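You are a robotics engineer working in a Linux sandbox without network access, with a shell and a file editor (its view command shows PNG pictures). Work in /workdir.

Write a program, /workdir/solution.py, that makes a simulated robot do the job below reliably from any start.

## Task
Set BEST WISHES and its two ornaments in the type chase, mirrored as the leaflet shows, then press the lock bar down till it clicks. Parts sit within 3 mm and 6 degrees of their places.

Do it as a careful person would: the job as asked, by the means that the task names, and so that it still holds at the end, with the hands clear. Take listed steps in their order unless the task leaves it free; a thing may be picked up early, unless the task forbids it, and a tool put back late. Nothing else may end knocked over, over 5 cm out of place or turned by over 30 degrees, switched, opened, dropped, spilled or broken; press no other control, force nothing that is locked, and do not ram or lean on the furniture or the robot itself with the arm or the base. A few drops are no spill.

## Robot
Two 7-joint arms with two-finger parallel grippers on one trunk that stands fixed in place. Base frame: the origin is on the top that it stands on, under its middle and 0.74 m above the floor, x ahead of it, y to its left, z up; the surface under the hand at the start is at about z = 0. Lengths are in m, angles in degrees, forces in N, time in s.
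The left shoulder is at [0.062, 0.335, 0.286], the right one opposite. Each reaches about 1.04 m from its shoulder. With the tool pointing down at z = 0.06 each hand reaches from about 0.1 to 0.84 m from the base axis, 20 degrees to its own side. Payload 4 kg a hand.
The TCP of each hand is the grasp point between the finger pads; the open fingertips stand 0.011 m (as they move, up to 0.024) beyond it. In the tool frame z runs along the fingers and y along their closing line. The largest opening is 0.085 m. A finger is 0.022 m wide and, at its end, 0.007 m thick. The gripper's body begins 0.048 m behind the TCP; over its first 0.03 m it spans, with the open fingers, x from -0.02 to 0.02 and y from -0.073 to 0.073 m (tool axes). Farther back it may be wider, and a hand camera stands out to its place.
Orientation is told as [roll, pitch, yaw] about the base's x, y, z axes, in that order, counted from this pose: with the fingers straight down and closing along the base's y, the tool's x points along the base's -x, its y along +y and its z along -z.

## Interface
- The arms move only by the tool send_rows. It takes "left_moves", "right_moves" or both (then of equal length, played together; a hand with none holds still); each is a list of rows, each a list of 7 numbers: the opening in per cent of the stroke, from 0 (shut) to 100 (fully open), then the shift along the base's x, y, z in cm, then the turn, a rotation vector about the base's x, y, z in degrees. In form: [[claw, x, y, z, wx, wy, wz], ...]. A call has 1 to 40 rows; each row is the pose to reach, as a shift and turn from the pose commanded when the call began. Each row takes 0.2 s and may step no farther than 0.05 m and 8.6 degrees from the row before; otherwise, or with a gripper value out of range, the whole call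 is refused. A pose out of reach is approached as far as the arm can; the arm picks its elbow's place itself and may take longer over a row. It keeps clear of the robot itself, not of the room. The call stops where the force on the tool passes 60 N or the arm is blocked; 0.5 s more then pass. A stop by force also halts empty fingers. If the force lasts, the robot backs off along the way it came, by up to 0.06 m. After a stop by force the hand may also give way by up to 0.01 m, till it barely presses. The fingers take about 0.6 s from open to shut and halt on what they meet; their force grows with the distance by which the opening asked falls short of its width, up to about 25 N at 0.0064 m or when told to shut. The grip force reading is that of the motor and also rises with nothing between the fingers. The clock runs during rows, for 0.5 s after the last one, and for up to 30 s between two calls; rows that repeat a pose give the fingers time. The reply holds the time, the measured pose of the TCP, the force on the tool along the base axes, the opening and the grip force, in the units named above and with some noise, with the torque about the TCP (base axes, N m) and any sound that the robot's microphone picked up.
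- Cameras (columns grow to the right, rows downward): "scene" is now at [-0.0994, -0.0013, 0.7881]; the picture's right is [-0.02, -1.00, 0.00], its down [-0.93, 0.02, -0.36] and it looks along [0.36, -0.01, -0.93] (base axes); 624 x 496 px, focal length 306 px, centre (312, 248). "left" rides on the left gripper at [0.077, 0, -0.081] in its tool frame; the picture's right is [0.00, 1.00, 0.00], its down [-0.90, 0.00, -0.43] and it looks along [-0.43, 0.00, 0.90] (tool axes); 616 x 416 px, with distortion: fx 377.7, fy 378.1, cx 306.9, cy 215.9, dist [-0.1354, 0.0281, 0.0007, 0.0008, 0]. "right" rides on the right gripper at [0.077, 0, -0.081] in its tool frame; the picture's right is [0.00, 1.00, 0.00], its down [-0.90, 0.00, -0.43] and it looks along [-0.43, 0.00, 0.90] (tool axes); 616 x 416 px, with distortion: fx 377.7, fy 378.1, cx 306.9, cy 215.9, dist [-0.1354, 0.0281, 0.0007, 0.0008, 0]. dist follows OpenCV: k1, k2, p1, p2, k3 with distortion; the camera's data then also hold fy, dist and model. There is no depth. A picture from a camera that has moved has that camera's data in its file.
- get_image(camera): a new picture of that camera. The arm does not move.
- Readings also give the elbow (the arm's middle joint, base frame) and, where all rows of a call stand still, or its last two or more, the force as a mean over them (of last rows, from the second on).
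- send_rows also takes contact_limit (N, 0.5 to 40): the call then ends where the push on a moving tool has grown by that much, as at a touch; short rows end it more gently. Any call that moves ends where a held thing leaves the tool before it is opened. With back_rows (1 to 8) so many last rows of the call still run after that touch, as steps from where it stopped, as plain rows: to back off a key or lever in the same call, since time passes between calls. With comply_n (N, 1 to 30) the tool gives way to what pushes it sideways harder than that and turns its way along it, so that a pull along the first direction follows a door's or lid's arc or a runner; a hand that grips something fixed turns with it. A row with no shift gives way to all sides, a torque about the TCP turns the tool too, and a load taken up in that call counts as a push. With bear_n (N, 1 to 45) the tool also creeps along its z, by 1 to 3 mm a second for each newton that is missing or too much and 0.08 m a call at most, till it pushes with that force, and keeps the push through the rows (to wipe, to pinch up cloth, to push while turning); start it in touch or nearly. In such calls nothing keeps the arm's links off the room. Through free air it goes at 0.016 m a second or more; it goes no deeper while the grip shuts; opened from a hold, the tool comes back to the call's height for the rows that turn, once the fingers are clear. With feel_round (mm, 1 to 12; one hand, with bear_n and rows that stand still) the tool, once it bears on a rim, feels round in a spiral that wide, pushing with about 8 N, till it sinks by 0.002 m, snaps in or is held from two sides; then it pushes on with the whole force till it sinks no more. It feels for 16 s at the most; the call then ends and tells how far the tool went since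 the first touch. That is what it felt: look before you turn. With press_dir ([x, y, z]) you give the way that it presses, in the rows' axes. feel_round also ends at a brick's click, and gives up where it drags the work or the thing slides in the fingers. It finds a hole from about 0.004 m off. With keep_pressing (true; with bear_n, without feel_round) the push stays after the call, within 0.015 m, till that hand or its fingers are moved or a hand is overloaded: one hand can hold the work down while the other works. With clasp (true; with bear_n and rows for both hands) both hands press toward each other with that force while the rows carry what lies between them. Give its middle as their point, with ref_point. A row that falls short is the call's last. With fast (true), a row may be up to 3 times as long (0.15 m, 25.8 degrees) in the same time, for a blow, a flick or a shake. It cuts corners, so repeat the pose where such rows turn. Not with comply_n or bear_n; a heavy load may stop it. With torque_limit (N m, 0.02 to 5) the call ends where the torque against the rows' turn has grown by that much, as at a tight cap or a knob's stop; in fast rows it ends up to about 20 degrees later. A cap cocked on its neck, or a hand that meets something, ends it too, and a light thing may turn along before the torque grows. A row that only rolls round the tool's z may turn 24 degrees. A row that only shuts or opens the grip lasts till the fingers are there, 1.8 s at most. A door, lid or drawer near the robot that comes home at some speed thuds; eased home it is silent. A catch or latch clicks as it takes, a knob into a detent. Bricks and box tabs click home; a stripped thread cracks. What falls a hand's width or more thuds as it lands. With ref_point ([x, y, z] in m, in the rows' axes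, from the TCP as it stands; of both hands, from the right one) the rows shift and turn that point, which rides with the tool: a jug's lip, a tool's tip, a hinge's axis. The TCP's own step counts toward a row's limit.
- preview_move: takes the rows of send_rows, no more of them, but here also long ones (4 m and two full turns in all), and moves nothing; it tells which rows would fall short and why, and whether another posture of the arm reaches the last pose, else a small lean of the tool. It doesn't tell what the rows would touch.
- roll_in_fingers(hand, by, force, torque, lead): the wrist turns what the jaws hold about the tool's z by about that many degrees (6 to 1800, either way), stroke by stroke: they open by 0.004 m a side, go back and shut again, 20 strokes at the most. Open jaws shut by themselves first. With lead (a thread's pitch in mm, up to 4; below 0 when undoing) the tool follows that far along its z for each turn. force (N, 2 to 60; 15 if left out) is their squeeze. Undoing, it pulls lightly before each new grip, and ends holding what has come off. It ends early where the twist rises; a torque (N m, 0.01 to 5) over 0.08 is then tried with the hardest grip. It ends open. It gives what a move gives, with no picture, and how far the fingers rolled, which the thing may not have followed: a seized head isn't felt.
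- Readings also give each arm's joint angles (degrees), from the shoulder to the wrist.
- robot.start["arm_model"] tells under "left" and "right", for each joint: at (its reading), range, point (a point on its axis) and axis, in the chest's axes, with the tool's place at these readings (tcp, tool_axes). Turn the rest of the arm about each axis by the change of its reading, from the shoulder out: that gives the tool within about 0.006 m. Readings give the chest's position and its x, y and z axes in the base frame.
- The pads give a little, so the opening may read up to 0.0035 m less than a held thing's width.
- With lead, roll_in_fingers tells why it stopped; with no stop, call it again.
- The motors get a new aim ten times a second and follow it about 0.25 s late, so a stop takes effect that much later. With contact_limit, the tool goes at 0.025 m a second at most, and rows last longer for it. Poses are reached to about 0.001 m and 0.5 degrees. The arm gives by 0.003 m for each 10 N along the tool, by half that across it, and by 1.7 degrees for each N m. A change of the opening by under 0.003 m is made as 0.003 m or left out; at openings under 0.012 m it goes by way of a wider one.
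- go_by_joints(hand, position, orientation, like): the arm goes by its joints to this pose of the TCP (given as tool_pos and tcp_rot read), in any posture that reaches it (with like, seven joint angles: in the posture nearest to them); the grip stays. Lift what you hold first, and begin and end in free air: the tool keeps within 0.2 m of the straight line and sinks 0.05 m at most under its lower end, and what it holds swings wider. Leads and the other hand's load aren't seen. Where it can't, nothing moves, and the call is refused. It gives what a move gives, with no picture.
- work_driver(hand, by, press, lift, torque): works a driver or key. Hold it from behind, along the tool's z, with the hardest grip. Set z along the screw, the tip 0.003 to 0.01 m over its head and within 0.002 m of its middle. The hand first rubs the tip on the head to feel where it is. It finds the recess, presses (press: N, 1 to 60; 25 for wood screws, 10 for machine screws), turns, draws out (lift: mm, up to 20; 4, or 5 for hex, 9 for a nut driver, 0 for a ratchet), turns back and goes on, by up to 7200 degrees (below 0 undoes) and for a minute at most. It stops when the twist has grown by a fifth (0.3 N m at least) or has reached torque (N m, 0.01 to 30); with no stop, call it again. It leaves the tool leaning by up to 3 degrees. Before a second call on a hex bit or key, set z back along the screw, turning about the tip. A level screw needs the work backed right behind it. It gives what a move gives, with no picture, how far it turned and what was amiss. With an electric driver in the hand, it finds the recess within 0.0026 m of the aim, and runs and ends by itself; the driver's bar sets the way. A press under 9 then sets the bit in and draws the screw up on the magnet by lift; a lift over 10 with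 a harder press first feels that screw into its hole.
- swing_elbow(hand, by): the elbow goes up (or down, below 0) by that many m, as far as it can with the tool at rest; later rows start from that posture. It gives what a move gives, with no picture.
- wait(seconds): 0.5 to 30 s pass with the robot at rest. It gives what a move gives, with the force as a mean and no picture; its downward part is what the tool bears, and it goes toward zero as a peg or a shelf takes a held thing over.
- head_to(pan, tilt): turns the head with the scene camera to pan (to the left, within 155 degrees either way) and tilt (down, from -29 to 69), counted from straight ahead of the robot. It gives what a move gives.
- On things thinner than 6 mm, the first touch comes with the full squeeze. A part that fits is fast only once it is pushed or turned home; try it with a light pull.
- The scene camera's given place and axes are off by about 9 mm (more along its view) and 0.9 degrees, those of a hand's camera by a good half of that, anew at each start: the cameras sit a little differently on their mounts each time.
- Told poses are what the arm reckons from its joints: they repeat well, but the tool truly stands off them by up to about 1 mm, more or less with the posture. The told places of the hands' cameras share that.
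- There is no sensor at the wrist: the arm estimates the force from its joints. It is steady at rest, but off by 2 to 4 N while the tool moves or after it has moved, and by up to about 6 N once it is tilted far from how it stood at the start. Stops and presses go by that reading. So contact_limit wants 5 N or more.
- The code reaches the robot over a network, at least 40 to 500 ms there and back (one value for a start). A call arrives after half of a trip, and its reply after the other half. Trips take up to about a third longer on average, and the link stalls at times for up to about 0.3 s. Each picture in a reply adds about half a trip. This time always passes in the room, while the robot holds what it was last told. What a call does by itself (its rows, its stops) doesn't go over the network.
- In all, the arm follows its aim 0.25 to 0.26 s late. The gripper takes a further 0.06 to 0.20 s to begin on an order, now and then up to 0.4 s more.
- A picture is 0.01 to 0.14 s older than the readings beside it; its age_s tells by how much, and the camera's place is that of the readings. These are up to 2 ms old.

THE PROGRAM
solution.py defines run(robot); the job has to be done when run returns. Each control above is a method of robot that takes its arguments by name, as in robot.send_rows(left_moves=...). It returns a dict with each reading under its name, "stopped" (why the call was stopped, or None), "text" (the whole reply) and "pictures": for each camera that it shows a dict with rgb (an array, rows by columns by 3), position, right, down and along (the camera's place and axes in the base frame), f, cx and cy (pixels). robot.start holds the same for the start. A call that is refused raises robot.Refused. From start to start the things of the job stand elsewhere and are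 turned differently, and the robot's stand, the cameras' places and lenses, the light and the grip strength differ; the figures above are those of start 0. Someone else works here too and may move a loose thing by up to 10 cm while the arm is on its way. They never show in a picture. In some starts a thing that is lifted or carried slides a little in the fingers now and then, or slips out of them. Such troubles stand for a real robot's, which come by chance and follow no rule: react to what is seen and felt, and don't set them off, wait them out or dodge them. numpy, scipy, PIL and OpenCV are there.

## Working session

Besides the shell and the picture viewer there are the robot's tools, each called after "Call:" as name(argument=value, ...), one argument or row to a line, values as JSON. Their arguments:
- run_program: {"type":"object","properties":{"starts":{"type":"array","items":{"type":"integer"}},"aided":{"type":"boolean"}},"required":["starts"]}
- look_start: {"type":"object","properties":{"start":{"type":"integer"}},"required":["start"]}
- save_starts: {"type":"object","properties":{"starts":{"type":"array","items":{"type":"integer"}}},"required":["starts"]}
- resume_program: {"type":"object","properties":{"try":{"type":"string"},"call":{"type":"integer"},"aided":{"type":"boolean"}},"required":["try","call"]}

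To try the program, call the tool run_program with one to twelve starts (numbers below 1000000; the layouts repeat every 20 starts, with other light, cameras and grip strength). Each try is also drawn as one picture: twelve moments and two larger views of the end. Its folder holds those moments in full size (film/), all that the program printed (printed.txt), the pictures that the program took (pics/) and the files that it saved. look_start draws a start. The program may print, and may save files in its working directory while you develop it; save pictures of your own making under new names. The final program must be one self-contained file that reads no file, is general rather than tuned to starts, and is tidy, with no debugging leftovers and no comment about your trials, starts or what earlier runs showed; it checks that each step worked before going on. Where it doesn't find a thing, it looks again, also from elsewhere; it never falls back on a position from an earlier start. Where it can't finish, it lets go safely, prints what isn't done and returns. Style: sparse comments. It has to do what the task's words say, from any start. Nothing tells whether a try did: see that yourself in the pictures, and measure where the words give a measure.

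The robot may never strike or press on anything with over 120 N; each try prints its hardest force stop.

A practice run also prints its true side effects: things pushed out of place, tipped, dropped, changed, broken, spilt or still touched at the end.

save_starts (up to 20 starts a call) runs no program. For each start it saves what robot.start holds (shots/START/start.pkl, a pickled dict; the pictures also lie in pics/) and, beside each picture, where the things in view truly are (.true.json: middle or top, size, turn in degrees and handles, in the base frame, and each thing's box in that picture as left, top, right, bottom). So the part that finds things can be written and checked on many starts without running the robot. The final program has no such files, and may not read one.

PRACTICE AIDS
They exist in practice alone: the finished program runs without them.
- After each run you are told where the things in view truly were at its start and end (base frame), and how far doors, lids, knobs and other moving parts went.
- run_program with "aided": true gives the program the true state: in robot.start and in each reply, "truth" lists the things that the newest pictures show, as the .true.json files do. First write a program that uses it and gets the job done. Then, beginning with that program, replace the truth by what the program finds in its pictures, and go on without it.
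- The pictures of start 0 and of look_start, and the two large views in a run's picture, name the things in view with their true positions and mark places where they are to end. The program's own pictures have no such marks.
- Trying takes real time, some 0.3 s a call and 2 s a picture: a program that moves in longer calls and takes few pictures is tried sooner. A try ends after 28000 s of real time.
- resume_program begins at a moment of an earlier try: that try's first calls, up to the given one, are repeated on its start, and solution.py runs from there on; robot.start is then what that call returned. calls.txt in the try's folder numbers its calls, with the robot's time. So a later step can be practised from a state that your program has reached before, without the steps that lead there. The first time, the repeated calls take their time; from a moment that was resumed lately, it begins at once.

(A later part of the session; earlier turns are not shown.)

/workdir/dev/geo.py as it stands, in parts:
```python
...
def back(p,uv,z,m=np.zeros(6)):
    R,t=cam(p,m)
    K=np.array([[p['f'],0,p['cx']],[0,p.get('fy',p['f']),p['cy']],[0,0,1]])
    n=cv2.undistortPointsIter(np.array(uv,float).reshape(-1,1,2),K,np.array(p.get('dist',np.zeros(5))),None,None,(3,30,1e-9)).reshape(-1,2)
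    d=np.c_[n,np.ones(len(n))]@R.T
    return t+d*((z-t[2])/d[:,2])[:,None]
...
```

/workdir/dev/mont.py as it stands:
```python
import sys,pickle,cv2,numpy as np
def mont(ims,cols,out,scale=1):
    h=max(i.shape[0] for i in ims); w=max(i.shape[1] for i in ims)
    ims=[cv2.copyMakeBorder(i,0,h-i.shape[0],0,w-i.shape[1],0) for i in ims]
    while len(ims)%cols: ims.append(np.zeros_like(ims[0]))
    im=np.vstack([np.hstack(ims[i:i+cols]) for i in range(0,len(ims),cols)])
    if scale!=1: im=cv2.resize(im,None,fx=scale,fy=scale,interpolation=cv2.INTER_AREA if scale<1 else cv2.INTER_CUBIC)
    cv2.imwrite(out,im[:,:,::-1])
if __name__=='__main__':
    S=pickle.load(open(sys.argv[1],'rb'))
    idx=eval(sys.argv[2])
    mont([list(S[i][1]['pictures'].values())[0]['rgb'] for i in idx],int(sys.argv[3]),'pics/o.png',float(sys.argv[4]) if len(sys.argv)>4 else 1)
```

View /workdir/pics/o.png

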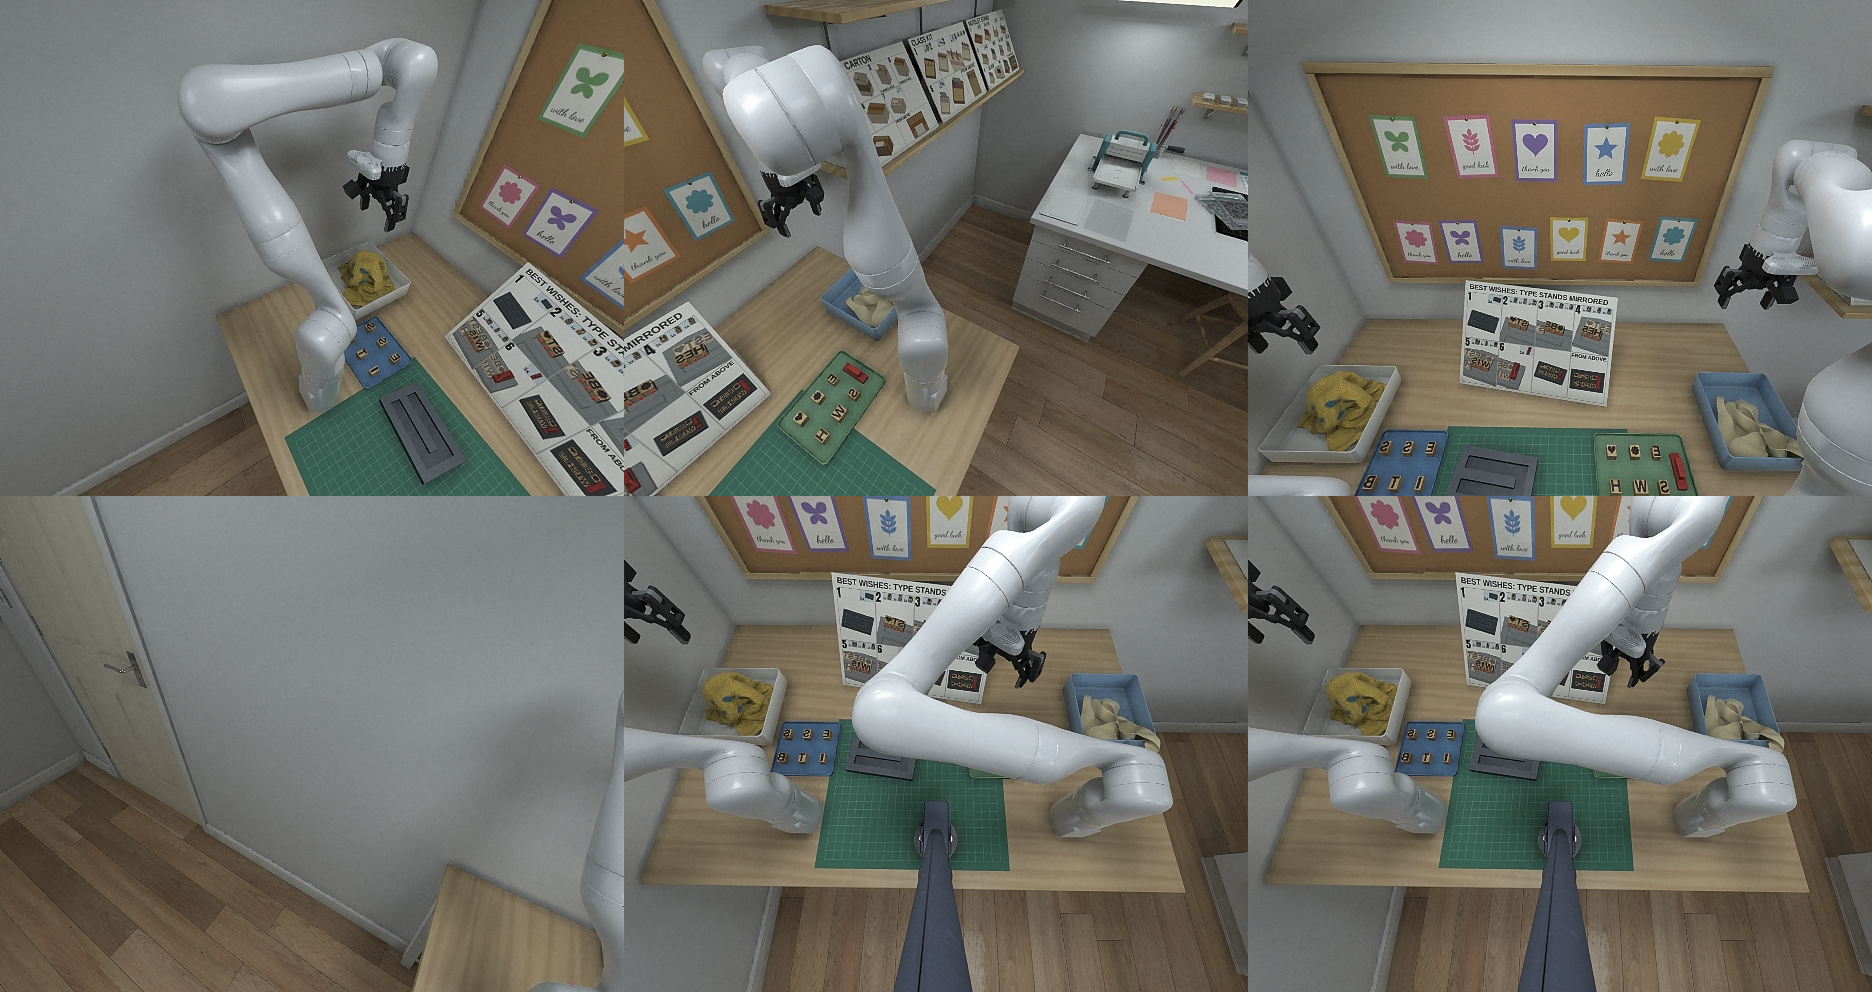

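```bash
cd /workdir; cat > dev/m2.py <<'EOF'
import sys; sys.path.insert(0,'dev')
from geo import *
S=pickle.load(open('runs/004_start0/shots.pkl','rb'))
P=[list(r['pictures'].values())[0] for n,r in S]
print('left wall/floor',back(P[0],[(65,495),(225,385)],-0.74))
print('table corners',back(P[0],[(217,316),(405,235)],0))
print('back wall/floor',back(P[1],[(935-624,255),(975-624,205)],-0.74), 'table', back(P[1],[(820-624,248),(1018-624,347)],0))
print('left wall/floor',back(P[3],[(205,825-496),(400,968-496)],-0.74))
print('mat',back(P[4],[(190,370),(384,374)],0))
print('bracket',back(P[7],[(312,306)],0.1),back(P[7],[(312,306)],0.2),back(P[7],[(312,306)],0.3), P[7]['position'])
d=pickle.load(open('shots/0/start.pkl','rb'))
for s in range(20):
    d=pickle.load(open(f'shots/{s}/start.pkl','rb'))
    print(s,d['left_joint angles'],d['right_joint angles'],d['left_tcp_rot'],d['right_tcp_rot'],d['chest position'])
EOF
python3 dev/m2.py; python3 -c "
import cv2,numpy as np,json,pickle
ims=[]
for s in range(20):
    d=pickle.load(open(f'/workdir/shots/{s}/start.pkl','rb'))
    import sys; sys.path.insert(0,'/workdir/dev')
    from geo import *
    p=d['pictures']['scene']
    T=json.load(open(f'/workdir/shots/{s}/pics/000_scene.true.json'))['things']
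    print(s,''.join(t['name'].split()[1][0] if 'letter' in t['name'] else '*'+t['name'][0] for t in T if 'block' in t['name']))
"
```

```text
left wall/floor [[-0.8827  0.717  -0.74  ]
 [-0.1905  0.8117 -0.74  ]]
table corners [[-0.1077  0.678   0.    ]
 [ 0.6511  0.6674  0.    ]]
back wall/floor [[ 0.6364 -1.3678 -0.74  ]
 [ 0.6366 -2.037  -0.74  ]] table [[ 0.6758 -0.5704  0.    ]
 [-0.1083 -0.5595  0.    ]]
left wall/floor [[-1.3211  0.7127 -0.74  ]
 [-0.0766  0.6026 -0.74  ]]
mat [[-0.0647  0.293   0.    ]
 [-0.0729 -0.1719  0.    ]]
bracket [[0.0673 0.0003 0.1   ]] [[0.0438 0.0003 0.2   ]] [[0.0202 0.0003 0.3   ]] [-0.0954  0.0001  0.7911]
0 [20.0, 28.0, -22.3, 83.8, 10.9, 70.3, 136.5] [35.2, 13.8, 59.7, 88.9, -11.9, 84.2, -155.0] [0.0, 0.0, 0.0] [0.0, 0.0, 0.0] [-0.0001, 0.0, 0.2859]
1 [27.1, 40.7, -16.8, 49.3, 10.8, 91.2, 140.4] [23.3, 10.0, 51.9, 94.3, -8.0, 79.6, -150.4] [0.0, 0.0, -0.1] [0.0, 0.0, 0.0] [0.0001, -0.0001, 0.2859]
2 [39.8, 46.7, 3.8, 33.4, -2.8, 100.0, 142.4] [-1.4, 16.4, 36.8, 87.9, -10.0, 78.9, -141.1] [0.0, 0.0, -0.1] [0.0, -0.1, -0.1] [-0.0, 0.0, 0.2857]
3 [37.3, 26.6, -18.0, 81.5, 8.3, 73.2, 124.0] [51.9, 18.3, 94.5, 96.3, -18.3, 85.4, -135.7] [0.0, 0.0, 0.0] [0.0, 0.0, -0.1] [-0.0002, -0.0001, 0.2857]
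4 [33.6, 44.0, -8.6, 35.8, 6.1, 100.4, 141.3] [24.7, 16.3, 61.4, 88.5, -14.4, 83.7, -142.6] [-0.1, -0.1, 0.0] [-0.1, -0.1, 0.0] [-0.0, -0.0002, 0.2857]
5 [13.8, 26.0, -27.6, 85.5, 12.4, 71.6, 137.1] [59.6, 27.1, 93.2, 106.0, -27.9, 77.0, -139.4] [0.0, 0.0, 0.0] [0.0, -0.2, 0.0] [0.0001, -0.0, 0.2857]
6 [27.9, 41.6, -16.1, 51.3, 10.6, 88.3, 139.6] [22.9, 23.4, 52.1, 92.5, -19.1, 73.4, -147.6] [0.0, 0.0, 0.0] [-0.1, -0.1, -0.1] [-0.0001, -0.0002, 0.2859]
7 [39.0, 20.2, -7.6, 87.5, 2.7, 72.5, 133.1] [28.1, 40.9, 68.5, 82.9, -38.0, 81.7, -139.1] [0.0, 0.0, 0.0] [0.0, 0.0, 0.0] [-0.0001, 0.0, 0.2858]
8 [12.9, 26.3, -28.0, 87.9, 12.9, 68.9, 137.0] [33.0, 26.8, 69.5, 85.3, -25.0, 85.1, -143.6] [0.0, 0.0, -0.1] [-0.2, 0.0, -0.1] [-0.0001, 0.0, 0.2858]
9 [16.5, 35.6, -23.6, 63.0, 13.6, 83.8, 142.6] [119.3, -41.0, 77.9, 98.5, 40.0, 91.4, 135.9] [0.0, -0.1, -0.1] [0.0, 0.0, -0.1] [-0.0, -0.0001, 0.2858]
10 [17.3, 35.2, -21.4, 63.8, 12.2, 83.0, 143.4] [119.4, -32.2, 73.0, 102.3, 30.4, 88.2, 129.8] [0.0, 0.0, 0.1] [0.2, 0.0, 0.0] [0.0, -0.0001, 0.2858]
11 [25.9, 40.3, -18.6, 48.6, 11.9, 92.6, 140.2] [7.3, 24.1, 48.4, 76.4, -17.8, 87.1, -140.5] [0.0, 0.0, 0.0] [0.0, 0.0, 0.0] [-0.0, 0.0001, 0.2857]
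12 [18.1, 35.6, -22.8, 57.8, 13.1, 88.8, 142.9] [-50.2, 41.7, -92.1, 97.6, 41.8, 85.7, 133.7] [0.0, 0.0, -0.1] [0.1, 0.0, 0.1] [-0.0, -0.0, 0.2859]
13 [36.2, 26.0, -19.3, 80.8, 8.6, 74.6, 124.1] [-17.9, 24.7, 26.9, 80.1, -11.1, 77.8, -135.0] [0.0, 0.0, 0.0] [0.0, 0.0, 0.0] [0.0, 0.0001, 0.286]
14 [30.8, 40.0, -7.3, 43.0, 4.7, 97.2, 144.2] [13.9, 16.8, 39.9, 100.0, -11.6, 67.4, -150.6] [0.0, 0.0, 0.0] [0.0, 0.0, 0.0] [0.0002, -0.0001, 0.2858]
15 [42.7, 23.0, -4.1, 89.9, 1.7, 67.2, 132.9] [33.9, 30.1, 62.0, 88.6, -27.0, 77.5, -149.2] [0.0, 0.0, 0.0] [0.0, -0.1, 0.0] [-0.0, -0.0, 0.2858]
16 [43.0, 24.2, -7.0, 83.6, 3.0, 72.4, 129.7] [24.8, 22.1, 61.0, 88.0, -19.5, 81.3, -142.7] [0.0, 0.0, 0.0] [0.0, -0.1, -0.1] [0.0, 0.0, 0.2859]
17 [16.2, 35.7, -25.5, 59.6, 14.5, 87.6, 142.1] [45.9, 27.0, 84.9, 103.4, -27.7, 75.9, -134.3] [0.0, 0.0, 0.0] [0.0, 0.1, -0.2] [0.0001, 0.0001, 0.2856]
18 [45.7, 20.5, 1.3, 87.6, -0.4, 71.9, 135.6] [17.1, 17.5, 49.7, 92.3, -13.6, 76.5, -145.5] [0.0, -0.1, -0.1] [0.0, -0.1, 0.0] [0.0, -0.0, 0.2857]
19 [33.2, 43.5, -8.7, 37.1, 6.1, 99.7, 141.5] [27.4, 20.8, 61.0, 97.9, -19.1, 72.6, -142.2] [0.0, 0.0, 0.0] [0.1, 0.0, -0.1] [0.0, 0.0, 0.2859]
0 *htseb*dsehsiw
1 *htseb*dsehsiw
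2 *htseb*dsehsiw
3 *htseb*dsehsiw
4 *htseb*dsehsiw
5 *htseb*dsehsiw
6 *htseb*dsehsiw
7 *htseb*dsehsiw
8 *htseb*dsehsiw
9 *htseb*dsehsiw
10 *htseb*dsehsiw
11 *htseb*dsehsiw
12 *htseb*dsehsiw
13 *htseb*dsehsiw
14 *htseb*dsehsiw
15 *htseb*dsehsiw
16 *htseb*dsehsiw
17 *htseb*dsehsiw
18 *htseb*dsehsiw
19 *htseb*dsehsiw
```

```bash
cd /workdir; cat > dev/kin.py <<'EOF'
import numpy as np, pickle
from scipy.spatial.transform import Rotation as Rot
np.set_printoptions(precision=3,suppress=True,linewidth=180)
def fk(M,q,chest=np.array([0,0,0.2859])):
    R=np.eye(3);t=np.zeros(3);pts=[]
    for p,a,q0,qi in zip(M['point'],M['axis'],M['at'],q):
        p=np.array(p);a=np.array(a)/np.linalg.norm(a)
        pts.append(R@p+t+chest)
        Rj=Rot.from_rotvec(a*np.radians(qi-q0)).as_matrix()
        t=R@(p-Rj@p)+t;R=R@Rj
    return R@np.array(M['tcp'])+t+chest,R@np.array(M['tool_axes']).T,np.array(pts)
if __name__=='__main__':
  for s in range(20):
    d=pickle.load(open(f'shots/{s}/start.pkl','rb'))
    for side in ('left','right'):
        M=d['arm_model'][side]
        qp=np.array([-10,-10,0,60,0,90,90.])
        p,R,pts=fk(M,qp)
        if s==0: print(side,p,Rot.from_matrix(R@np.diag([-1,1,-1])).as_euler('xyz',degrees=True),pts)
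        q0=np.array(M['at'])
        path=[fk(M,q0+(qp-q0)*t) for t in np.linspace(0,1,21)]
        P=np.array([a[0] for a in path]);E=np.array([a[2][3] for a in path]);W=np.array([a[2][5] for a in path])
        u=(P[-1]-P[0]);u/=np.linalg.norm(u);dev=np.linalg.norm((P-P[0])-np.outer((P-P[0])@u,u),axis=1).max()
        print(s,side,'tcp',P.min(0),P.max(0),'elb',E.min(0),E.max(0),'dev %.2f'%dev)
EOF
python3 dev/kin.py
```

```text
left [0.421 0.392 0.665] [-40.001   0.005  99.992] [[ 0.06   0.33   0.158]
 [ 0.059  0.335  0.286]
 [ 0.022  0.335  0.493]
 [-0.013  0.323  0.7  ]
 [ 0.145  0.344  0.834]
 [ 0.225  0.358  0.902]
 [ 0.331  0.376  0.774]]
0 left tcp [0.421 0.06  0.245] [0.525 0.392 0.665] elb [-0.013  0.269  0.659] [0.245 0.336 0.707] dev 0.09
right [ 0.421 -0.392  0.665] [  40.003    0.007 -100.006] [[ 0.06  -0.33   0.158]
 [ 0.059 -0.335  0.286]
 [ 0.022 -0.335  0.493]
 [-0.013 -0.323  0.7  ]
 [ 0.145 -0.344  0.834]
 [ 0.225 -0.358  0.902]
 [ 0.331 -0.377  0.774]]
0 right tcp [ 0.421 -0.416  0.35 ] [ 0.465 -0.392  0.665] elb [-0.013 -0.337  0.693] [ 0.151 -0.276  0.707] dev 0.04
1 left tcp [0.421 0.005 0.304] [0.57  0.392 0.665] elb [-0.013  0.211  0.606] [0.306 0.336 0.707] dev 0.08
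1 right tcp [ 0.407 -0.453  0.332] [ 0.453 -0.392  0.665] elb [-0.013 -0.337  0.699] [ 0.135 -0.306  0.707] dev 0.04
2 left tcp [ 0.421 -0.057  0.319] [0.581 0.392 0.665] elb [-0.013  0.138  0.574] [0.299 0.335 0.707] dev 0.09
2 right tcp [ 0.421 -0.529  0.318] [ 0.466 -0.392  0.665] elb [-0.013 -0.341  0.689] [ 0.182 -0.323  0.707] dev 0.04
3 left tcp [ 0.375 -0.032  0.264] [0.505 0.392 0.665] elb [-0.013  0.221  0.663] [0.212 0.336 0.707] dev 0.11
3 right tcp [ 0.383 -0.452  0.347] [ 0.452 -0.392  0.665] elb [-0.013 -0.338  0.683] [ 0.155 -0.229  0.707] dev 0.06
4 left tcp [ 0.421 -0.025  0.338] [0.573 0.392 0.665] elb [-0.013  0.173  0.589] [0.306 0.335 0.707] dev 0.08
4 right tcp [ 0.421 -0.471  0.343] [ 0.463 -0.392  0.665] elb [-0.013 -0.336  0.688] [ 0.176 -0.286  0.707] dev 0.04
5 left tcp [0.421 0.084 0.258] [0.517 0.392 0.665] elb [-0.013  0.292  0.665] [0.238 0.336 0.707] dev 0.08
5 right tcp [ 0.407 -0.407  0.275] [ 0.476 -0.36   0.665] elb [-0.013 -0.337  0.658] [ 0.174 -0.166  0.707] dev 0.07
6 left tcp [ 0.421 -0.004  0.285] [0.575 0.392 0.665] elb [-0.013  0.205  0.602] [0.308 0.336 0.707] dev 0.08
6 right tcp [ 0.421 -0.426  0.269] [ 0.504 -0.392  0.665] elb [-0.013 -0.336  0.67 ] [ 0.221 -0.27   0.707] dev 0.05
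7 left tcp [0.376 0.019 0.277] [0.492 0.392 0.665] elb [-0.013  0.243  0.681] [0.176 0.336 0.707] dev 0.09
7 right tcp [ 0.421 -0.409  0.242] [ 0.55  -0.392  0.665] elb [-0.013 -0.336  0.6  ] [ 0.311 -0.207  0.707] dev 0.04
8 left tcp [0.421 0.089 0.243] [0.519 0.392 0.665] elb [-0.013  0.295  0.664] [0.241 0.336 0.707] dev 0.08
8 right tcp [ 0.421 -0.421  0.32 ] [ 0.496 -0.392  0.665] elb [-0.013 -0.336  0.659] [ 0.229 -0.232  0.707] dev 0.04
9 left tcp [0.421 0.071 0.288] [0.56  0.392 0.665] elb [-0.013  0.267  0.63 ] [0.294 0.336 0.707] dev 0.07
9 right tcp [ 0.375 -0.415  0.31 ] [ 0.425 -0.34   0.665] elb [-0.057 -0.571  0.607] [ 0.202 -0.323  0.7  ] dev 0.06
10 left tcp [0.421 0.073 0.285] [0.561 0.392 0.665] elb [-0.013  0.264  0.631] [0.292 0.336 0.707] dev 0.07
10 right tcp [ 0.373 -0.392  0.33 ] [ 0.421 -0.269  0.665] elb [-0.041 -0.524  0.645] [ 0.176 -0.323  0.7  ] dev 0.02
11 left tcp [0.421 0.011 0.314] [0.568 0.392 0.665] elb [-0.013  0.217  0.608] [0.306 0.336 0.707] dev 0.08
11 right tcp [ 0.421 -0.509  0.341] [ 0.492 -0.392  0.665] elb [-0.013 -0.337  0.668] [ 0.236 -0.315  0.707] dev 0.03
12 left tcp [0.421 0.065 0.315] [0.557 0.392 0.665] elb [-0.013  0.26   0.63 ] [0.293 0.336 0.707] dev 0.07
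12 right tcp [ 0.421 -0.392  0.275] [ 0.482 -0.318  0.665] elb [-0.013 -0.549  0.604] [ 0.227 -0.323  0.707] dev 0.05
13 left tcp [ 0.375 -0.028  0.273] [0.502 0.392 0.665] elb [-0.013  0.227  0.665] [0.211 0.336 0.707] dev 0.10
13 right tcp [ 0.421 -0.603  0.29 ] [ 0.488 -0.392  0.665] elb [-0.013 -0.391  0.667] [ 0.228 -0.323  0.707] dev 0.05
14 left tcp [0.421 0.009 0.339] [0.566 0.392 0.665] elb [-0.013  0.197  0.609] [0.294 0.335 0.707] dev 0.07
14 right tcp [ 0.421 -0.443  0.256] [ 0.486 -0.392  0.665] elb [-0.013 -0.336  0.688] [ 0.184 -0.306  0.707] dev 0.06
15 left tcp [0.376 0.006 0.242] [0.503 0.392 0.665] elb [-0.013  0.223  0.673] [0.184 0.336 0.707] dev 0.10
15 right tcp [ 0.421 -0.401  0.267] [ 0.522 -0.369  0.665] elb [-0.013 -0.336  0.647] [ 0.244 -0.217  0.707] dev 0.05
16 left tcp [ 0.376 -0.018  0.266] [0.501 0.392 0.665] elb [-0.013  0.217  0.67 ] [0.19  0.336 0.707] dev 0.10
16 right tcp [ 0.421 -0.453  0.315] [ 0.485 -0.392  0.665] elb [-0.013 -0.336  0.674] [ 0.212 -0.269  0.707] dev 0.04
17 left tcp [0.421 0.07  0.308] [0.557 0.392 0.665] elb [-0.013  0.268  0.629] [0.295 0.336 0.707] dev 0.07
17 right tcp [ 0.421 -0.419  0.269] [ 0.478 -0.392  0.665] elb [-0.013 -0.336  0.658] [ 0.205 -0.197  0.707] dev 0.06
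18 left tcp [0.376 0.015 0.273] [0.494 0.392 0.665] elb [-0.013  0.228  0.68 ] [0.167 0.337 0.707] dev 0.09
18 right tcp [ 0.421 -0.466  0.302] [ 0.477 -0.392  0.665] elb [-0.013 -0.336  0.686] [ 0.188 -0.299  0.707] dev 0.05
19 left tcp [ 0.421 -0.021  0.336] [0.572 0.392 0.665] elb [-0.013  0.177  0.592] [0.305 0.335 0.707] dev 0.08
19 right tcp [ 0.421 -0.445  0.271] [ 0.485 -0.392  0.665] elb [-0.013 -0.336  0.677] [ 0.202 -0.267  0.707] dev 0.05
```

```bash
cd /workdir; cat > dev/base.py <<'EOF'
import numpy as np, cv2, pickle
from scipy.spatial.transform import Rotation as Rot
def fk(M,q,chest):
    R=np.eye(3);t=np.zeros(3)
    for p,a,q0,qi in zip(M['point'],M['axis'],M['at'],q):
        p=np.array(p);a=np.array(a)/np.linalg.norm(a)
        Rj=Rot.from_rotvec(a*np.radians(qi-q0)).as_matrix()
        t=R@(p-Rj@p)+t;R=R@Rj
    return R@np.array(M['tcp'])+t+chest,Rot.from_matrix(R@np.array(M['tool_axes']).T@np.diag([-1,1,-1]))
def ori(yaw, tilt):
    return (Rot.from_euler('z', yaw, degrees=True)*Rot.from_euler('y', tilt, degrees=True)).as_euler('xyz', degrees=True)
class Arm:
    def __init__(s, robot, side):
        s.robot, s.side = robot, side
        s.r = robot.start
        s.claw = 100
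        s.M = robot.start['arm_model'][side]; s.chest=np.array(robot.start['chest position'])
    def pose(s):
        return np.array(s.r[s.side+'_tool_pos']), Rot.from_euler('xyz', s.r[s.side+'_tcp_rot'], degrees=True)
    def joints(s,q):
        p,R=fk(s.M,q,s.chest)
        s.r=s.robot.go_by_joints(hand=s.side,position=[float(x) for x in p],orientation=[float(x) for x in R.as_euler('xyz',degrees=True)],like=[float(x) for x in q])
    def move(s, p, rpy=(0,0,0), claw=None, step=0.04, **kw):
        p0, R0 = s.pose()
        if claw is not None: s.claw = claw
        d = np.array(p)-p0
        w = (Rot.from_euler('xyz', rpy, degrees=True)*R0.inv()).as_rotvec(degrees=True)
        n = int(max(1, np.ceil(np.linalg.norm(d)/step), np.ceil(np.linalg.norm(w)/8)))
        rows = [[s.claw, *(d*100*k/n), *(w*k/n)] for k in range(1, n+1)]
        rows.append(rows[-1])
        s.r = s.robot.send_rows(**{s.side+'_moves': [[float(x) for x in r] for r in rows]}, **kw)
        return s.r
    def rel(s, d, w=(0,0,0), n=1, hold=1, claw=None, **kw):
        if claw is not None: s.claw = claw
        d=np.array(d,float);w=np.array(w,float)
        rows = [[s.claw, *(d*100*k/n), *(w*k/n)] for k in range(1, n+1)]
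        rows += [rows[-1]]*hold
        s.r = s.robot.send_rows(**{s.side+'_moves': [[float(x) for x in r] for r in rows]}, **kw)
        return s.r
    def show(a, name):
        r = a.r
        print(name, r['time'], r['stopped'], r[a.side+'_tool_pos'], r[a.side+'_tcp_rot'], 'q',r[a.side+'_joint angles'], 'F',r[a.side+'_wrist_force'],'w',r[a.side+'_gripper_width'],r[a.side+'_grasp_force'],
              [l for l in r['text'].split('\n') if not l.startswith(('left_','right_','chest','head','time','left joints','right joints'))])
PARK=[-10,-10,0,60,0,90,90.]
EOF
cat dev/base.py > solution.py; cat >> solution.py <<'EOF'

def run(robot):
    import time
    L, R = Arm(robot,'left'), Arm(robot,'right')
    shots = []
    def shot(cam, name):
        r = robot.get_image(camera=cam)
        shots.append((name, r))
    L.move([0.33,0.1,0.36]); L.show('l1')
    L.joints(PARK); L.show('lpark')
    R.joints(PARK); R.show('rpark')
    shot('scene','s')
    R.joints([60,28,0,82,0,70,30]); R.show('rready')
    R.move([0.22,0.10,0.14],ori(-98,10)); R.show('r2'); shot('right','chase')
    R.move([0.24,0.31,0.14],ori(-90,10)); R.show('r3'); shot('right','tray'); shot('scene','s')
    for x,y in ((0.205,0.303),(0.205,0.411),(0.275,0.411),(0.205,0.357)):
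        R.move([x,y-0.005,0.068],ori(-90,10),claw=50); R.show('r4'); shot('right','blk')
    for k in range(3):
        R.rel([0,0,0]); R.show('hold')
    for d in ([0.0002,0,0],[0.0002,0,0],[0.0002,0,0],[-0.0002,0,0],[-0.0002,0,0],[0,0.0003,0],[0,0.0003,0],[0,-0.0003,0],[0,0,0.0003],[0,0,-0.0003]):
        R.rel(d); R.show(str(d))
    for w in (0.2,0.2,-0.2,-0.2):
        R.rel([0,0,0],[0,0,w]); R.show(str(w))
    R.move([0.205,0.3495,0.0415],ori(-90,10),step=0.01); R.show('down'); shot('right','down')
    R.rel([0,0,0],claw=0,hold=3); R.show('shut'); shot('right','shut')
    R.rel([0,0,0.03],n=2); R.show('up'); shot('right','up')
    R.move([0.242,0.16,0.068],ori(-98,10)); R.show('over'); shot('right','over')
    R.move([0.242,0.16,0.0605],ori(-98,10)); R.show('over'); shot('right','over')
    R.rel([0,0,-0.016],n=16,contact_limit=6); R.show('touch'); shot('right','touch')
    pickle.dump(shots, open('shots.pkl','wb'))
EOF
```

```text
(no output)
```

Call:
run_program(
  starts=[0],
  aided=true,
)

```text
start 0: the program ran to its end; ended at 65 s after 47 calls; force stops 0; side effects: type t0 is still touched; picture: runs/005_start0/film.png
truly, at the start (base frame, m): type chase middle [0.217, 0.145, 0.01], turned -98.0 degrees; heart ornament block middle [0.275, -0.125, 0.016], turned -90.0 degrees; letter t block middle [0.205, 0.357, 0.016], turned -90.0 degrees; letter s block middle [0.205, -0.23, 0.016], turned -90.0 degrees; letter e block middle [0.275, 0.303, 0.016], turned -90.0 degrees; letter b block middle [0.205, 0.411, 0.016], turned -90.0 degrees; daisy ornament block middle [0.275, -0.18, 0.016], turned -90.0 degrees; letter s block middle [0.275, 0.357, 0.016], turned -90.0 degrees; letter e block middle [0.275, -0.23,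 0.016], turned -90.0 degrees; letter h block middle [0.205, -0.125, 0.016], turned -90.0 degrees; letter s block middle [0.275, 0.411, 0.016], turned -90.0 degrees; letter i block middle [0.205, 0.303, 0.016], turned -90.0 degrees; letter w block middle [0.205, -0.18, 0.016], turned -90.0 degrees; lock bar middle [0.24, -0.274, 0.02], turned -90.0 degrees; type leaflet middle [0.515, 0.066, 0.133], turned -98.0 degrees; linen tub middle [0.35, -0.47, 0.035], turned -90.0 degrees
truly, at the end (base frame, m): type chase middle [0.217, 0.145, 0.01], turned -98.0 degrees; heart ornament block middle [0.275, -0.125, 0.016], turned -90.0 degrees; letter t block middle [0.244, 0.169, 0.022], turned -98.0 degrees; letter s block middle [0.205, -0.23, 0.016], turned -90.0 degrees; letter e block middle [0.275, 0.303, 0.016], turned -90.0 degrees; letter b block middle [0.205, 0.411, 0.016], turned -90.0 degrees; daisy ornament block middle [0.275, -0.18, 0.016], turned -90.0 degrees; letter s block middle [0.275, 0.357, 0.016], turned -90.0 degrees; letter e block middle [0.275, -0.23, 0.016], turned -90.0 degrees; letter h block middle [0.205, -0.125, 0.016], turned -90.0 degrees; letter s block middle [0.275, 0.411, 0.016], turned -90.0 degrees; letter i block middle [0.205, 0.303, 0.016], turned -90.0 degrees; letter w block middle [0.205, -0.18, 0.016], turned -90.0 degrees; lock bar middle [0.24, -0.274, 0.02], turned -90.0 degrees; blue type tray middle [0.24, 0.357, 0.006], turned -90.0 degrees; type leaflet middle [0.515, 0.066, 0.133], turned -98.0 degrees
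5.8, 0.6, 55.7, 12.6] F [2.4, -1.8, 2.4] w 0.0431 0.1 []
[0, 0.0003, 0] 43.3 None [0.2046, 0.3523, 0.0682] [0.1, 9.9, -90.0] q [75.7, 58.9, -3.1, 55.8, 0.6, 55.7, 12.6] F [2.3, -1.7, 2.3] w 0.0431 0.1 []
[0, 0.0003, 0] 44.4 None [0.2049, 0.3527, 0.0683] [0.0, 9.9, -90.0] q [75.7, 59.0, -3.1, 55.6, 0.6, 55.8, 12.6] F [1.6, -1.6, 1.7] w 0.0431 0.1 []
[0, -0.0003, 0] 45.5 None [0.2049, 0.3528, 0.0687] [0.1, 9.9, -90.0] q [75.7, 58.9, -3.1, 55.6, 0.6, 55.8, 12.6] F [1.5, -1.5, 1.7] w 0.0431 0.1 []
[0, 0, 0.0003] 46.5 None [0.2049, 0.3528, 0.0686] [0.1, 9.9, -90.0] q [75.7, 58.9, -3.1, 55.6, 0.6, 55.8, 12.6] F [1.5, -1.6, 1.7] w 0.0431 0.1 []
[0, 0, -0.0003] 47.6 None [0.2049, 0.3528, 0.0687] [0.1, 9.9, -90.0] q [75.7, 58.9, -3.1, 55.6, 0.6, 55.8, 12.6] F [1.5, -1.5, 1.7] w 0.0431 0.1 []
0.2 48.7 None [0.2049, 0.3528, 0.0687] [0.1, 9.9, -90.0] q [75.7, 58.9, -3.1, 55.6, 0.6, 55.8, 12.6] F [1.6, -1.6, 1.7] w 0.0431 0.1 []
0.2 49.7 None [0.2049, 0.3528, 0.0687] [0.1, 9.9, -90.0] q [75.7, 58.9, -3.1, 55.6, 0.6, 55.8, 12.6] F [1.5, -1.6, 1.7] w 0.0431 0.0 []
-0.2 50.8 None [0.2049, 0.3528, 0.0687] [0.1, 9.9, -90.0] q [75.7, 58.9, -3.1, 55.6, 0.6, 55.8, 12.6] F [1.5, -1.5, 1.7] w 0.0431 0.1 []
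-0.2 51.8 None [0.2049, 0.3528, 0.0687] [0.1, 9.9, -90.0] q [75.7, 58.9, -3.1, 55.6, 0.6, 55.8, 12.6] F [1.5, -1.5, 1.7] w 0.0431 0.1 []
down 53.3 None [0.2047, 0.3494, 0.0409] [0.1, 9.9, -90.0] q [75.6, 60.4, -3.2, 57.8, 0.7, 52.1, 12.7] F [1.9, -0.8, 0.3] w 0.0431 0.1 []
shut 55.4 None [0.2046, 0.3498, 0.0415] [0.1, 10.3, -90.0] q [75.5, 60.1, -3.3, 58.4, 0.7, 51.4, 12.7] F [0.7, -0.1, -0.9] w 0.0248 24.8 []
up 56.9 None [0.2047, 0.3492, 0.0705] [0.1, 10.3, -90.0] q [76.0, 57.9, -2.0, 57.5, -0.7, 54.6, 13.4] F [1.3, 0.6, -0.1] w 0.0248 24.4 []
over 59.0 None [0.2422, 0.1597, 0.0684] [-0.1, 9.6, -98.1] q [66.2, 39.4, -2.8, 99.8, -1.1, 31.5, 14.6] F [2.7, -0.7, 1.0] w 0.0248 24.3 []
over 60.2 None [0.242, 0.161, 0.0608] [-0.1, 10.2, -98.1] q [66.0, 40.1, -3.0, 100.4, -1.2, 29.7, 14.8] F [1.1, -0.1, 0.5] w 0.0248 24.2 []
touch 64.7 stopped in row 17 (right hand): the force on the tool changed by as much as was asked; the commanded pose now lies on the row's line, as far along as the tool got [0.2421, 0.1607, 0.0468] [-0.1, 10.1, -98.1] q [66.0, 41.7, -3.1, 100.9, -1.1, 27.7, 14.8] F [0.0, -1.5, 2.3] w 0.0248 24.6 ["stopped in row 17 (right hand): the force on the tool changed by as much as was asked; the commanded pose now lies on the row's line, as far along as the tool got"]
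```

```bash
cd /workdir; cut -c1-330 runs/005_start0/printed.txt; python3 dev/mont.py runs/005_start0/shots.pkl "[0,3,1,2,4,5,7,8,9]" 3
```

```text
l1 1.8 None [0.3294, 0.1007, 0.3599] [0.0, -0.1, 0.0] q [17.2, 7.0, -26.3, 90.1, 3.1, 83.6, 136.3] F [-0.4, 0.3, -0.6] w 0.0853 0.2 []
lpark 5.0 None [0.4212, 0.3926, 0.6658] [-40.1, 0.0, 100.1] q [-8.6, -10.0, 0.8, 60.0, 0.6, 90.0, 89.5] F [0.8, 0.7, -0.7] w 0.0853 0.0 []
rpark 18.1 None [0.4211, -0.3924, 0.6651] [40.1, 0.0, -100.2] q [-7.6, -10.1, 1.3, 60.2, 1.0, 89.8, 89.2] F [0.8, -1.2, 2.7] w 0.0853 0.0 []
rready 22.3 None [0.3051, 0.0974, 0.2403] [0.1, 0.3, -90.1] q [59.0, 27.8, -1.6, 82.4, 0.7, 69.6, 29.3] F [0.5, -0.6, 0.5] w 0.0853 0.0 []
r2 23.9 None [0.2196, 0.1001, 0.1401] [0.2, 9.4, -97.8] q [66.2, 26.0, -2.5, 108.2, -1.6, 36.7, 15.0] F [1.0, -0.7, 0.3] w 0.0853 0.2 []
r3 26.2 None [0.2407, 0.3099, 0.1398] [-0.4, 10.2, -90.3] q [71.0, 49.7, -3.3, 61.7, -1.0, 59.0, 17.2] F [0.6, -0.1, 2.5] w 0.0853 0.0 []
r4 28.2 None [0.2044, 0.2983, 0.0683] [0.1, 10.3, -90.0] q [74.2, 51.6, -3.0, 72.2, -0.1, 46.2, 14.1] F [1.3, -0.3, 1.7] w 0.0431 0.1 []
r4 29.9 None [0.2054, 0.4063, 0.0672] [0.0, 9.8, -89.6] q [77.3, 68.7, -2.3, 33.7, 0.1, 68.1, 12.4] F [2.1, -0.6, 1.0] w 0.0431 0.1 []
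r4 31.6 None [0.2754, 0.4051, 0.0683] [0.0, 9.9, -90.1] q [71.9, 73.2, -2.8, 23.2, -0.3, 74.1, 17.5] F [-0.1, 0.0, -1.3] w 0.0431 0.0 []
r4 33.4 None [0.2045, 0.3522, 0.068] [0.1, 10.0, -90.0] q [75.7, 58.8, -3.1, 56.0, 0.6, 55.5, 12.6] F [2.3, -1.9, 2.3] w 0.0431 0.1 []
hold 34.8 None [0.2046, 0.3523, 0.0681] [0.1, 9.9, -90.0] q [75.7, 58.9, -3.1, 55.8, 0.6, 55.7, 12.6] F [2.3, -1.8, 2.5] w 0.0431 0.1 []
hold 35.9 None [0.2046, 0.3524, 0.0682] [0.1, 9.9, -90.0] q [75.7, 58.9, -3.1, 55.8, 0.6, 55.7, 12.6] F [2.4, -1.7, 2.4] w 0.0431 0.1 []
hold 37.0 None [0.2046, 0.3523, 0.0682] [0.1, 9.9, -90.0] q [75.7, 58.9, -3.1, 55.8, 0.6, 55.7, 12.6] F [2.4, -1.7, 2.4] w 0.0431 0.0 []
[0.0002, 0, 0] 38.0 None [0.2046, 0.3523, 0.0682] [0.1, 9.9, -90.0] q [75.7, 58.9, -3.1, 55.8, 0.6, 55.7, 12.6] F [2.3, -1.8, 2.4] w 0.0431 0.1 []
[0.0002, 0, 0] 39.1 None [0.2046, 0.3523, 0.0682] [0.1, 9.9, -90.0] q [75.7, 58.9, -3.1, 55.8, 0.6, 55.7, 12.6] F [2.3, -1.8, 2.4] w 0.0431 0.0 []
[0.0002, 0, 0] 40.2 None [0.2046, 0.3523, 0.0682] [0.1, 9.9, -90.0] q [75.7, 58.9, -3.1, 55.8, 0.6, 55.7, 12.6] F [2.3, -1.8, 2.3] w 0.0431 0.0 []
[-0.0002, 0, 0] 41.2 None [0.2046, 0.3523, 0.0682] [0.1, 9.9, -90.0] q [75.7, 58.9, -3.1, 55.8, 0.6, 55.7, 12.6] F [2.3, -1.8, 2.4] w 0.0431 0.1 []
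[-0.0002, 0, 0] 42.3 None [0.2046, 0.3523, 0.0682] [0.1, 9.9, -90.0] q [75.7, 58.9, -3.1, 55.8, 0.6, 55.7, 12.6] F [2.4, -1.8, 2.4] w 0.0431 0.1 []
[0, 0.0003, 0] 43.3 None [0.2046, 0.3523, 0.0682] [0.1, 9.9, -90.0] q [75.7, 58.9, -3.1, 55.8, 0.6, 55.7, 12.6] F [2.3, -1.7, 2.3] w 0.0431 0.1 []
[0, 0.0003, 0] 44.4 None [0.2049, 0.3527, 0.0683] [0.0, 9.9, -90.0] q [75.7, 59.0, -3.1, 55.6, 0.6, 55.8, 12.6] F [1.6, -1.6, 1.7] w 0.0431 0.1 []
[0, -0.0003, 0] 45.5 None [0.2049, 0.3528, 0.0687] [0.1, 9.9, -90.0] q [75.7, 58.9, -3.1, 55.6, 0.6, 55.8, 12.6] F [1.5, -1.5, 1.7] w 0.0431 0.1 []
[0, 0, 0.0003] 46.5 None [0.2049, 0.3528, 0.0686] [0.1, 9.9, -90.0] q [75.7, 58.9, -3.1, 55.6, 0.6, 55.8, 12.6] F [1.5, -1.6, 1.7] w 0.0431 0.1 []
[0, 0, -0.0003] 47.6 None [0.2049, 0.3528, 0.0687] [0.1, 9.9, -90.0] q [75.7, 58.9, -3.1, 55.6, 0.6, 55.8, 12.6] F [1.5, -1.5, 1.7] w 0.0431 0.1 []
0.2 48.7 None [0.2049, 0.3528, 0.0687] [0.1, 9.9, -90.0] q [75.7, 58.9, -3.1, 55.6, 0.6, 55.8, 12.6] F [1.6, -1.6, 1.7] w 0.0431 0.1 []
0.2 49.7 None [0.2049, 0.3528, 0.0687] [0.1, 9.9, -90.0] q [75.7, 58.9, -3.1, 55.6, 0.6, 55.8, 12.6] F [1.5, -1.6, 1.7] w 0.0431 0.0 []
-0.2 50.8 None [0.2049, 0.3528, 0.0687] [0.1, 9.9, -90.0] q [75.7, 58.9, -3.1, 55.6, 0.6, 55.8, 12.6] F [1.5, -1.5, 1.7] w 0.0431 0.1 []
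-0.2 51.8 None [0.2049, 0.3528, 0.0687] [0.1, 9.9, -90.0] q [75.7, 58.9, -3.1, 55.6, 0.6, 55.8, 12.6] F [1.5, -1.5, 1.7] w 0.0431 0.1 []
down 53.3 None [0.2047, 0.3494, 0.0409] [0.1, 9.9, -90.0] q [75.6, 60.4, -3.2, 57.8, 0.7, 52.1, 12.7] F [1.9, -0.8, 0.3] w 0.0431 0.1 []
shut 55.4 None [0.2046, 0.3498, 0.0415] [0.1, 10.3, -90.0] q [75.5, 60.1, -3.3, 58.4, 0.7, 51.4, 12.7] F [0.7, -0.1, -0.9] w 0.0248 24.8 []
up 56.9 None [0.2047, 0.3492, 0.0705] [0.1, 10.3, -90.0] q [76.0, 57.9, -2.0, 57.5, -0.7, 54.6, 13.4] F [1.3, 0.6, -0.1] w 0.0248 24.4 []
over 59.0 None [0.2422, 0.1597, 0.0684] [-0.1, 9.6, -98.1] q [66.2, 39.4, -2.8, 99.8, -1.1, 31.5, 14.6] F [2.7, -0.7, 1.0] w 0.0248 24.3 []
over 60.2 None [0.242, 0.161, 0.0608] [-0.1, 10.2, -98.1] q [66.0, 40.1, -3.0, 100.4, -1.2, 29.7, 14.8] F [1.1, -0.1, 0.5] w 0.0248 24.2 []
touch 64.7 stopped in row 17 (right hand): the force on the tool changed by as much as was asked; the commanded pose now lies on the row's line, as far along as the tool got [0.2421, 0.1607, 0.0468] [-0.1, 10.1, -98.1] q [66.0, 41.7, -3.1, 100.9, -1.1, 27.7, 14.8] F [0.0, -1.5, 2.3] w 0.0248 24.6 ["stopped in row 17 (right hand)
```

View /workdir/pics/o.png

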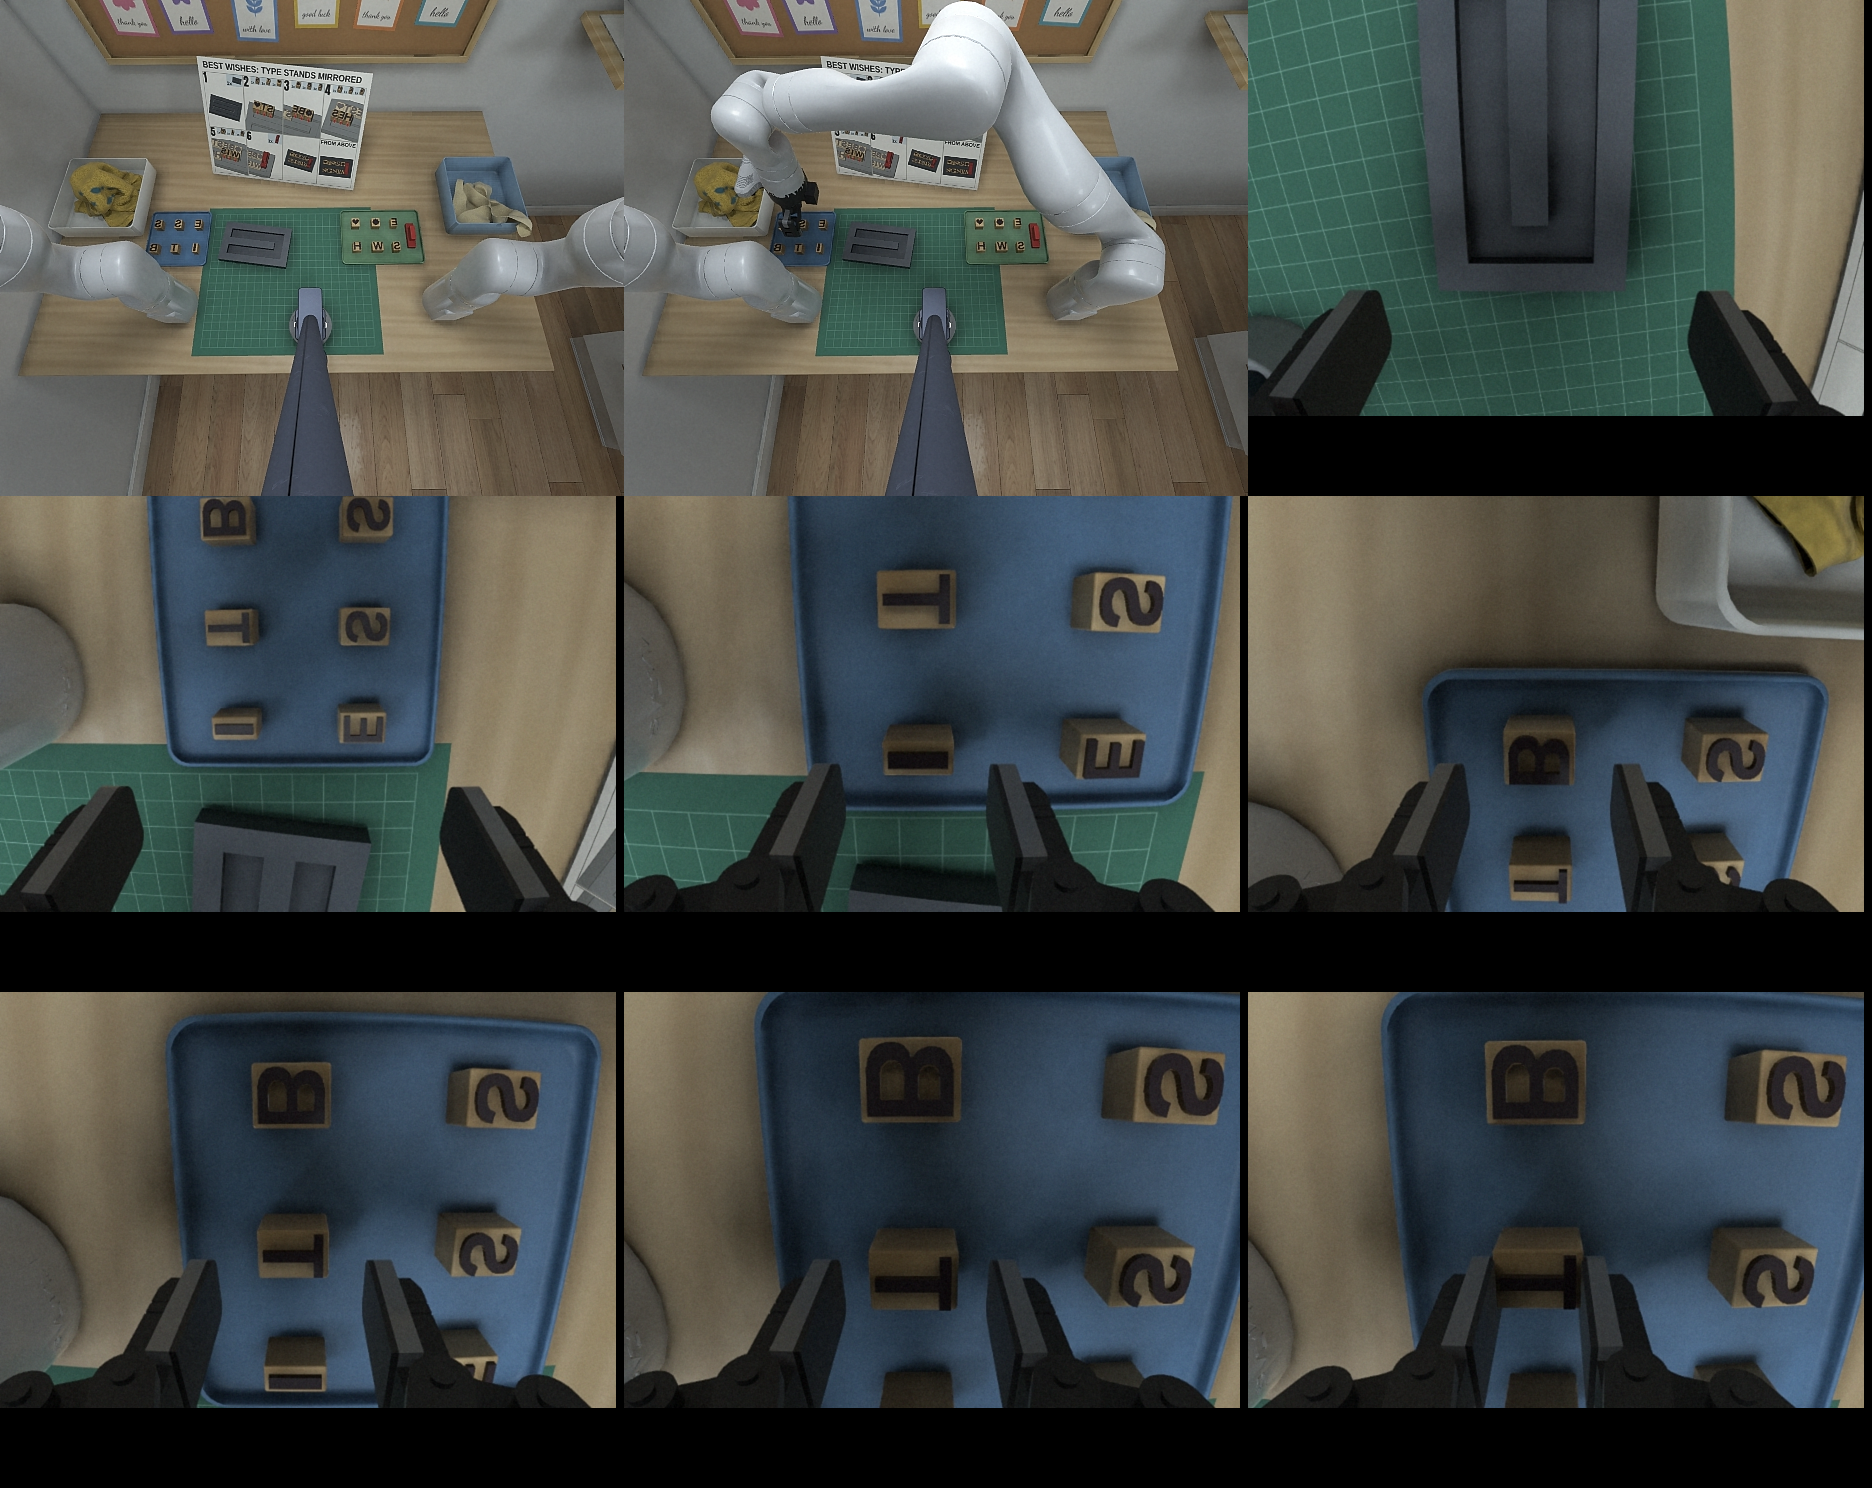

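```bash
cd /workdir; python3 dev/mont.py runs/005_start0/shots.pkl "[10,11,12,13]" 2 1.4
```

```text
(no output)
```

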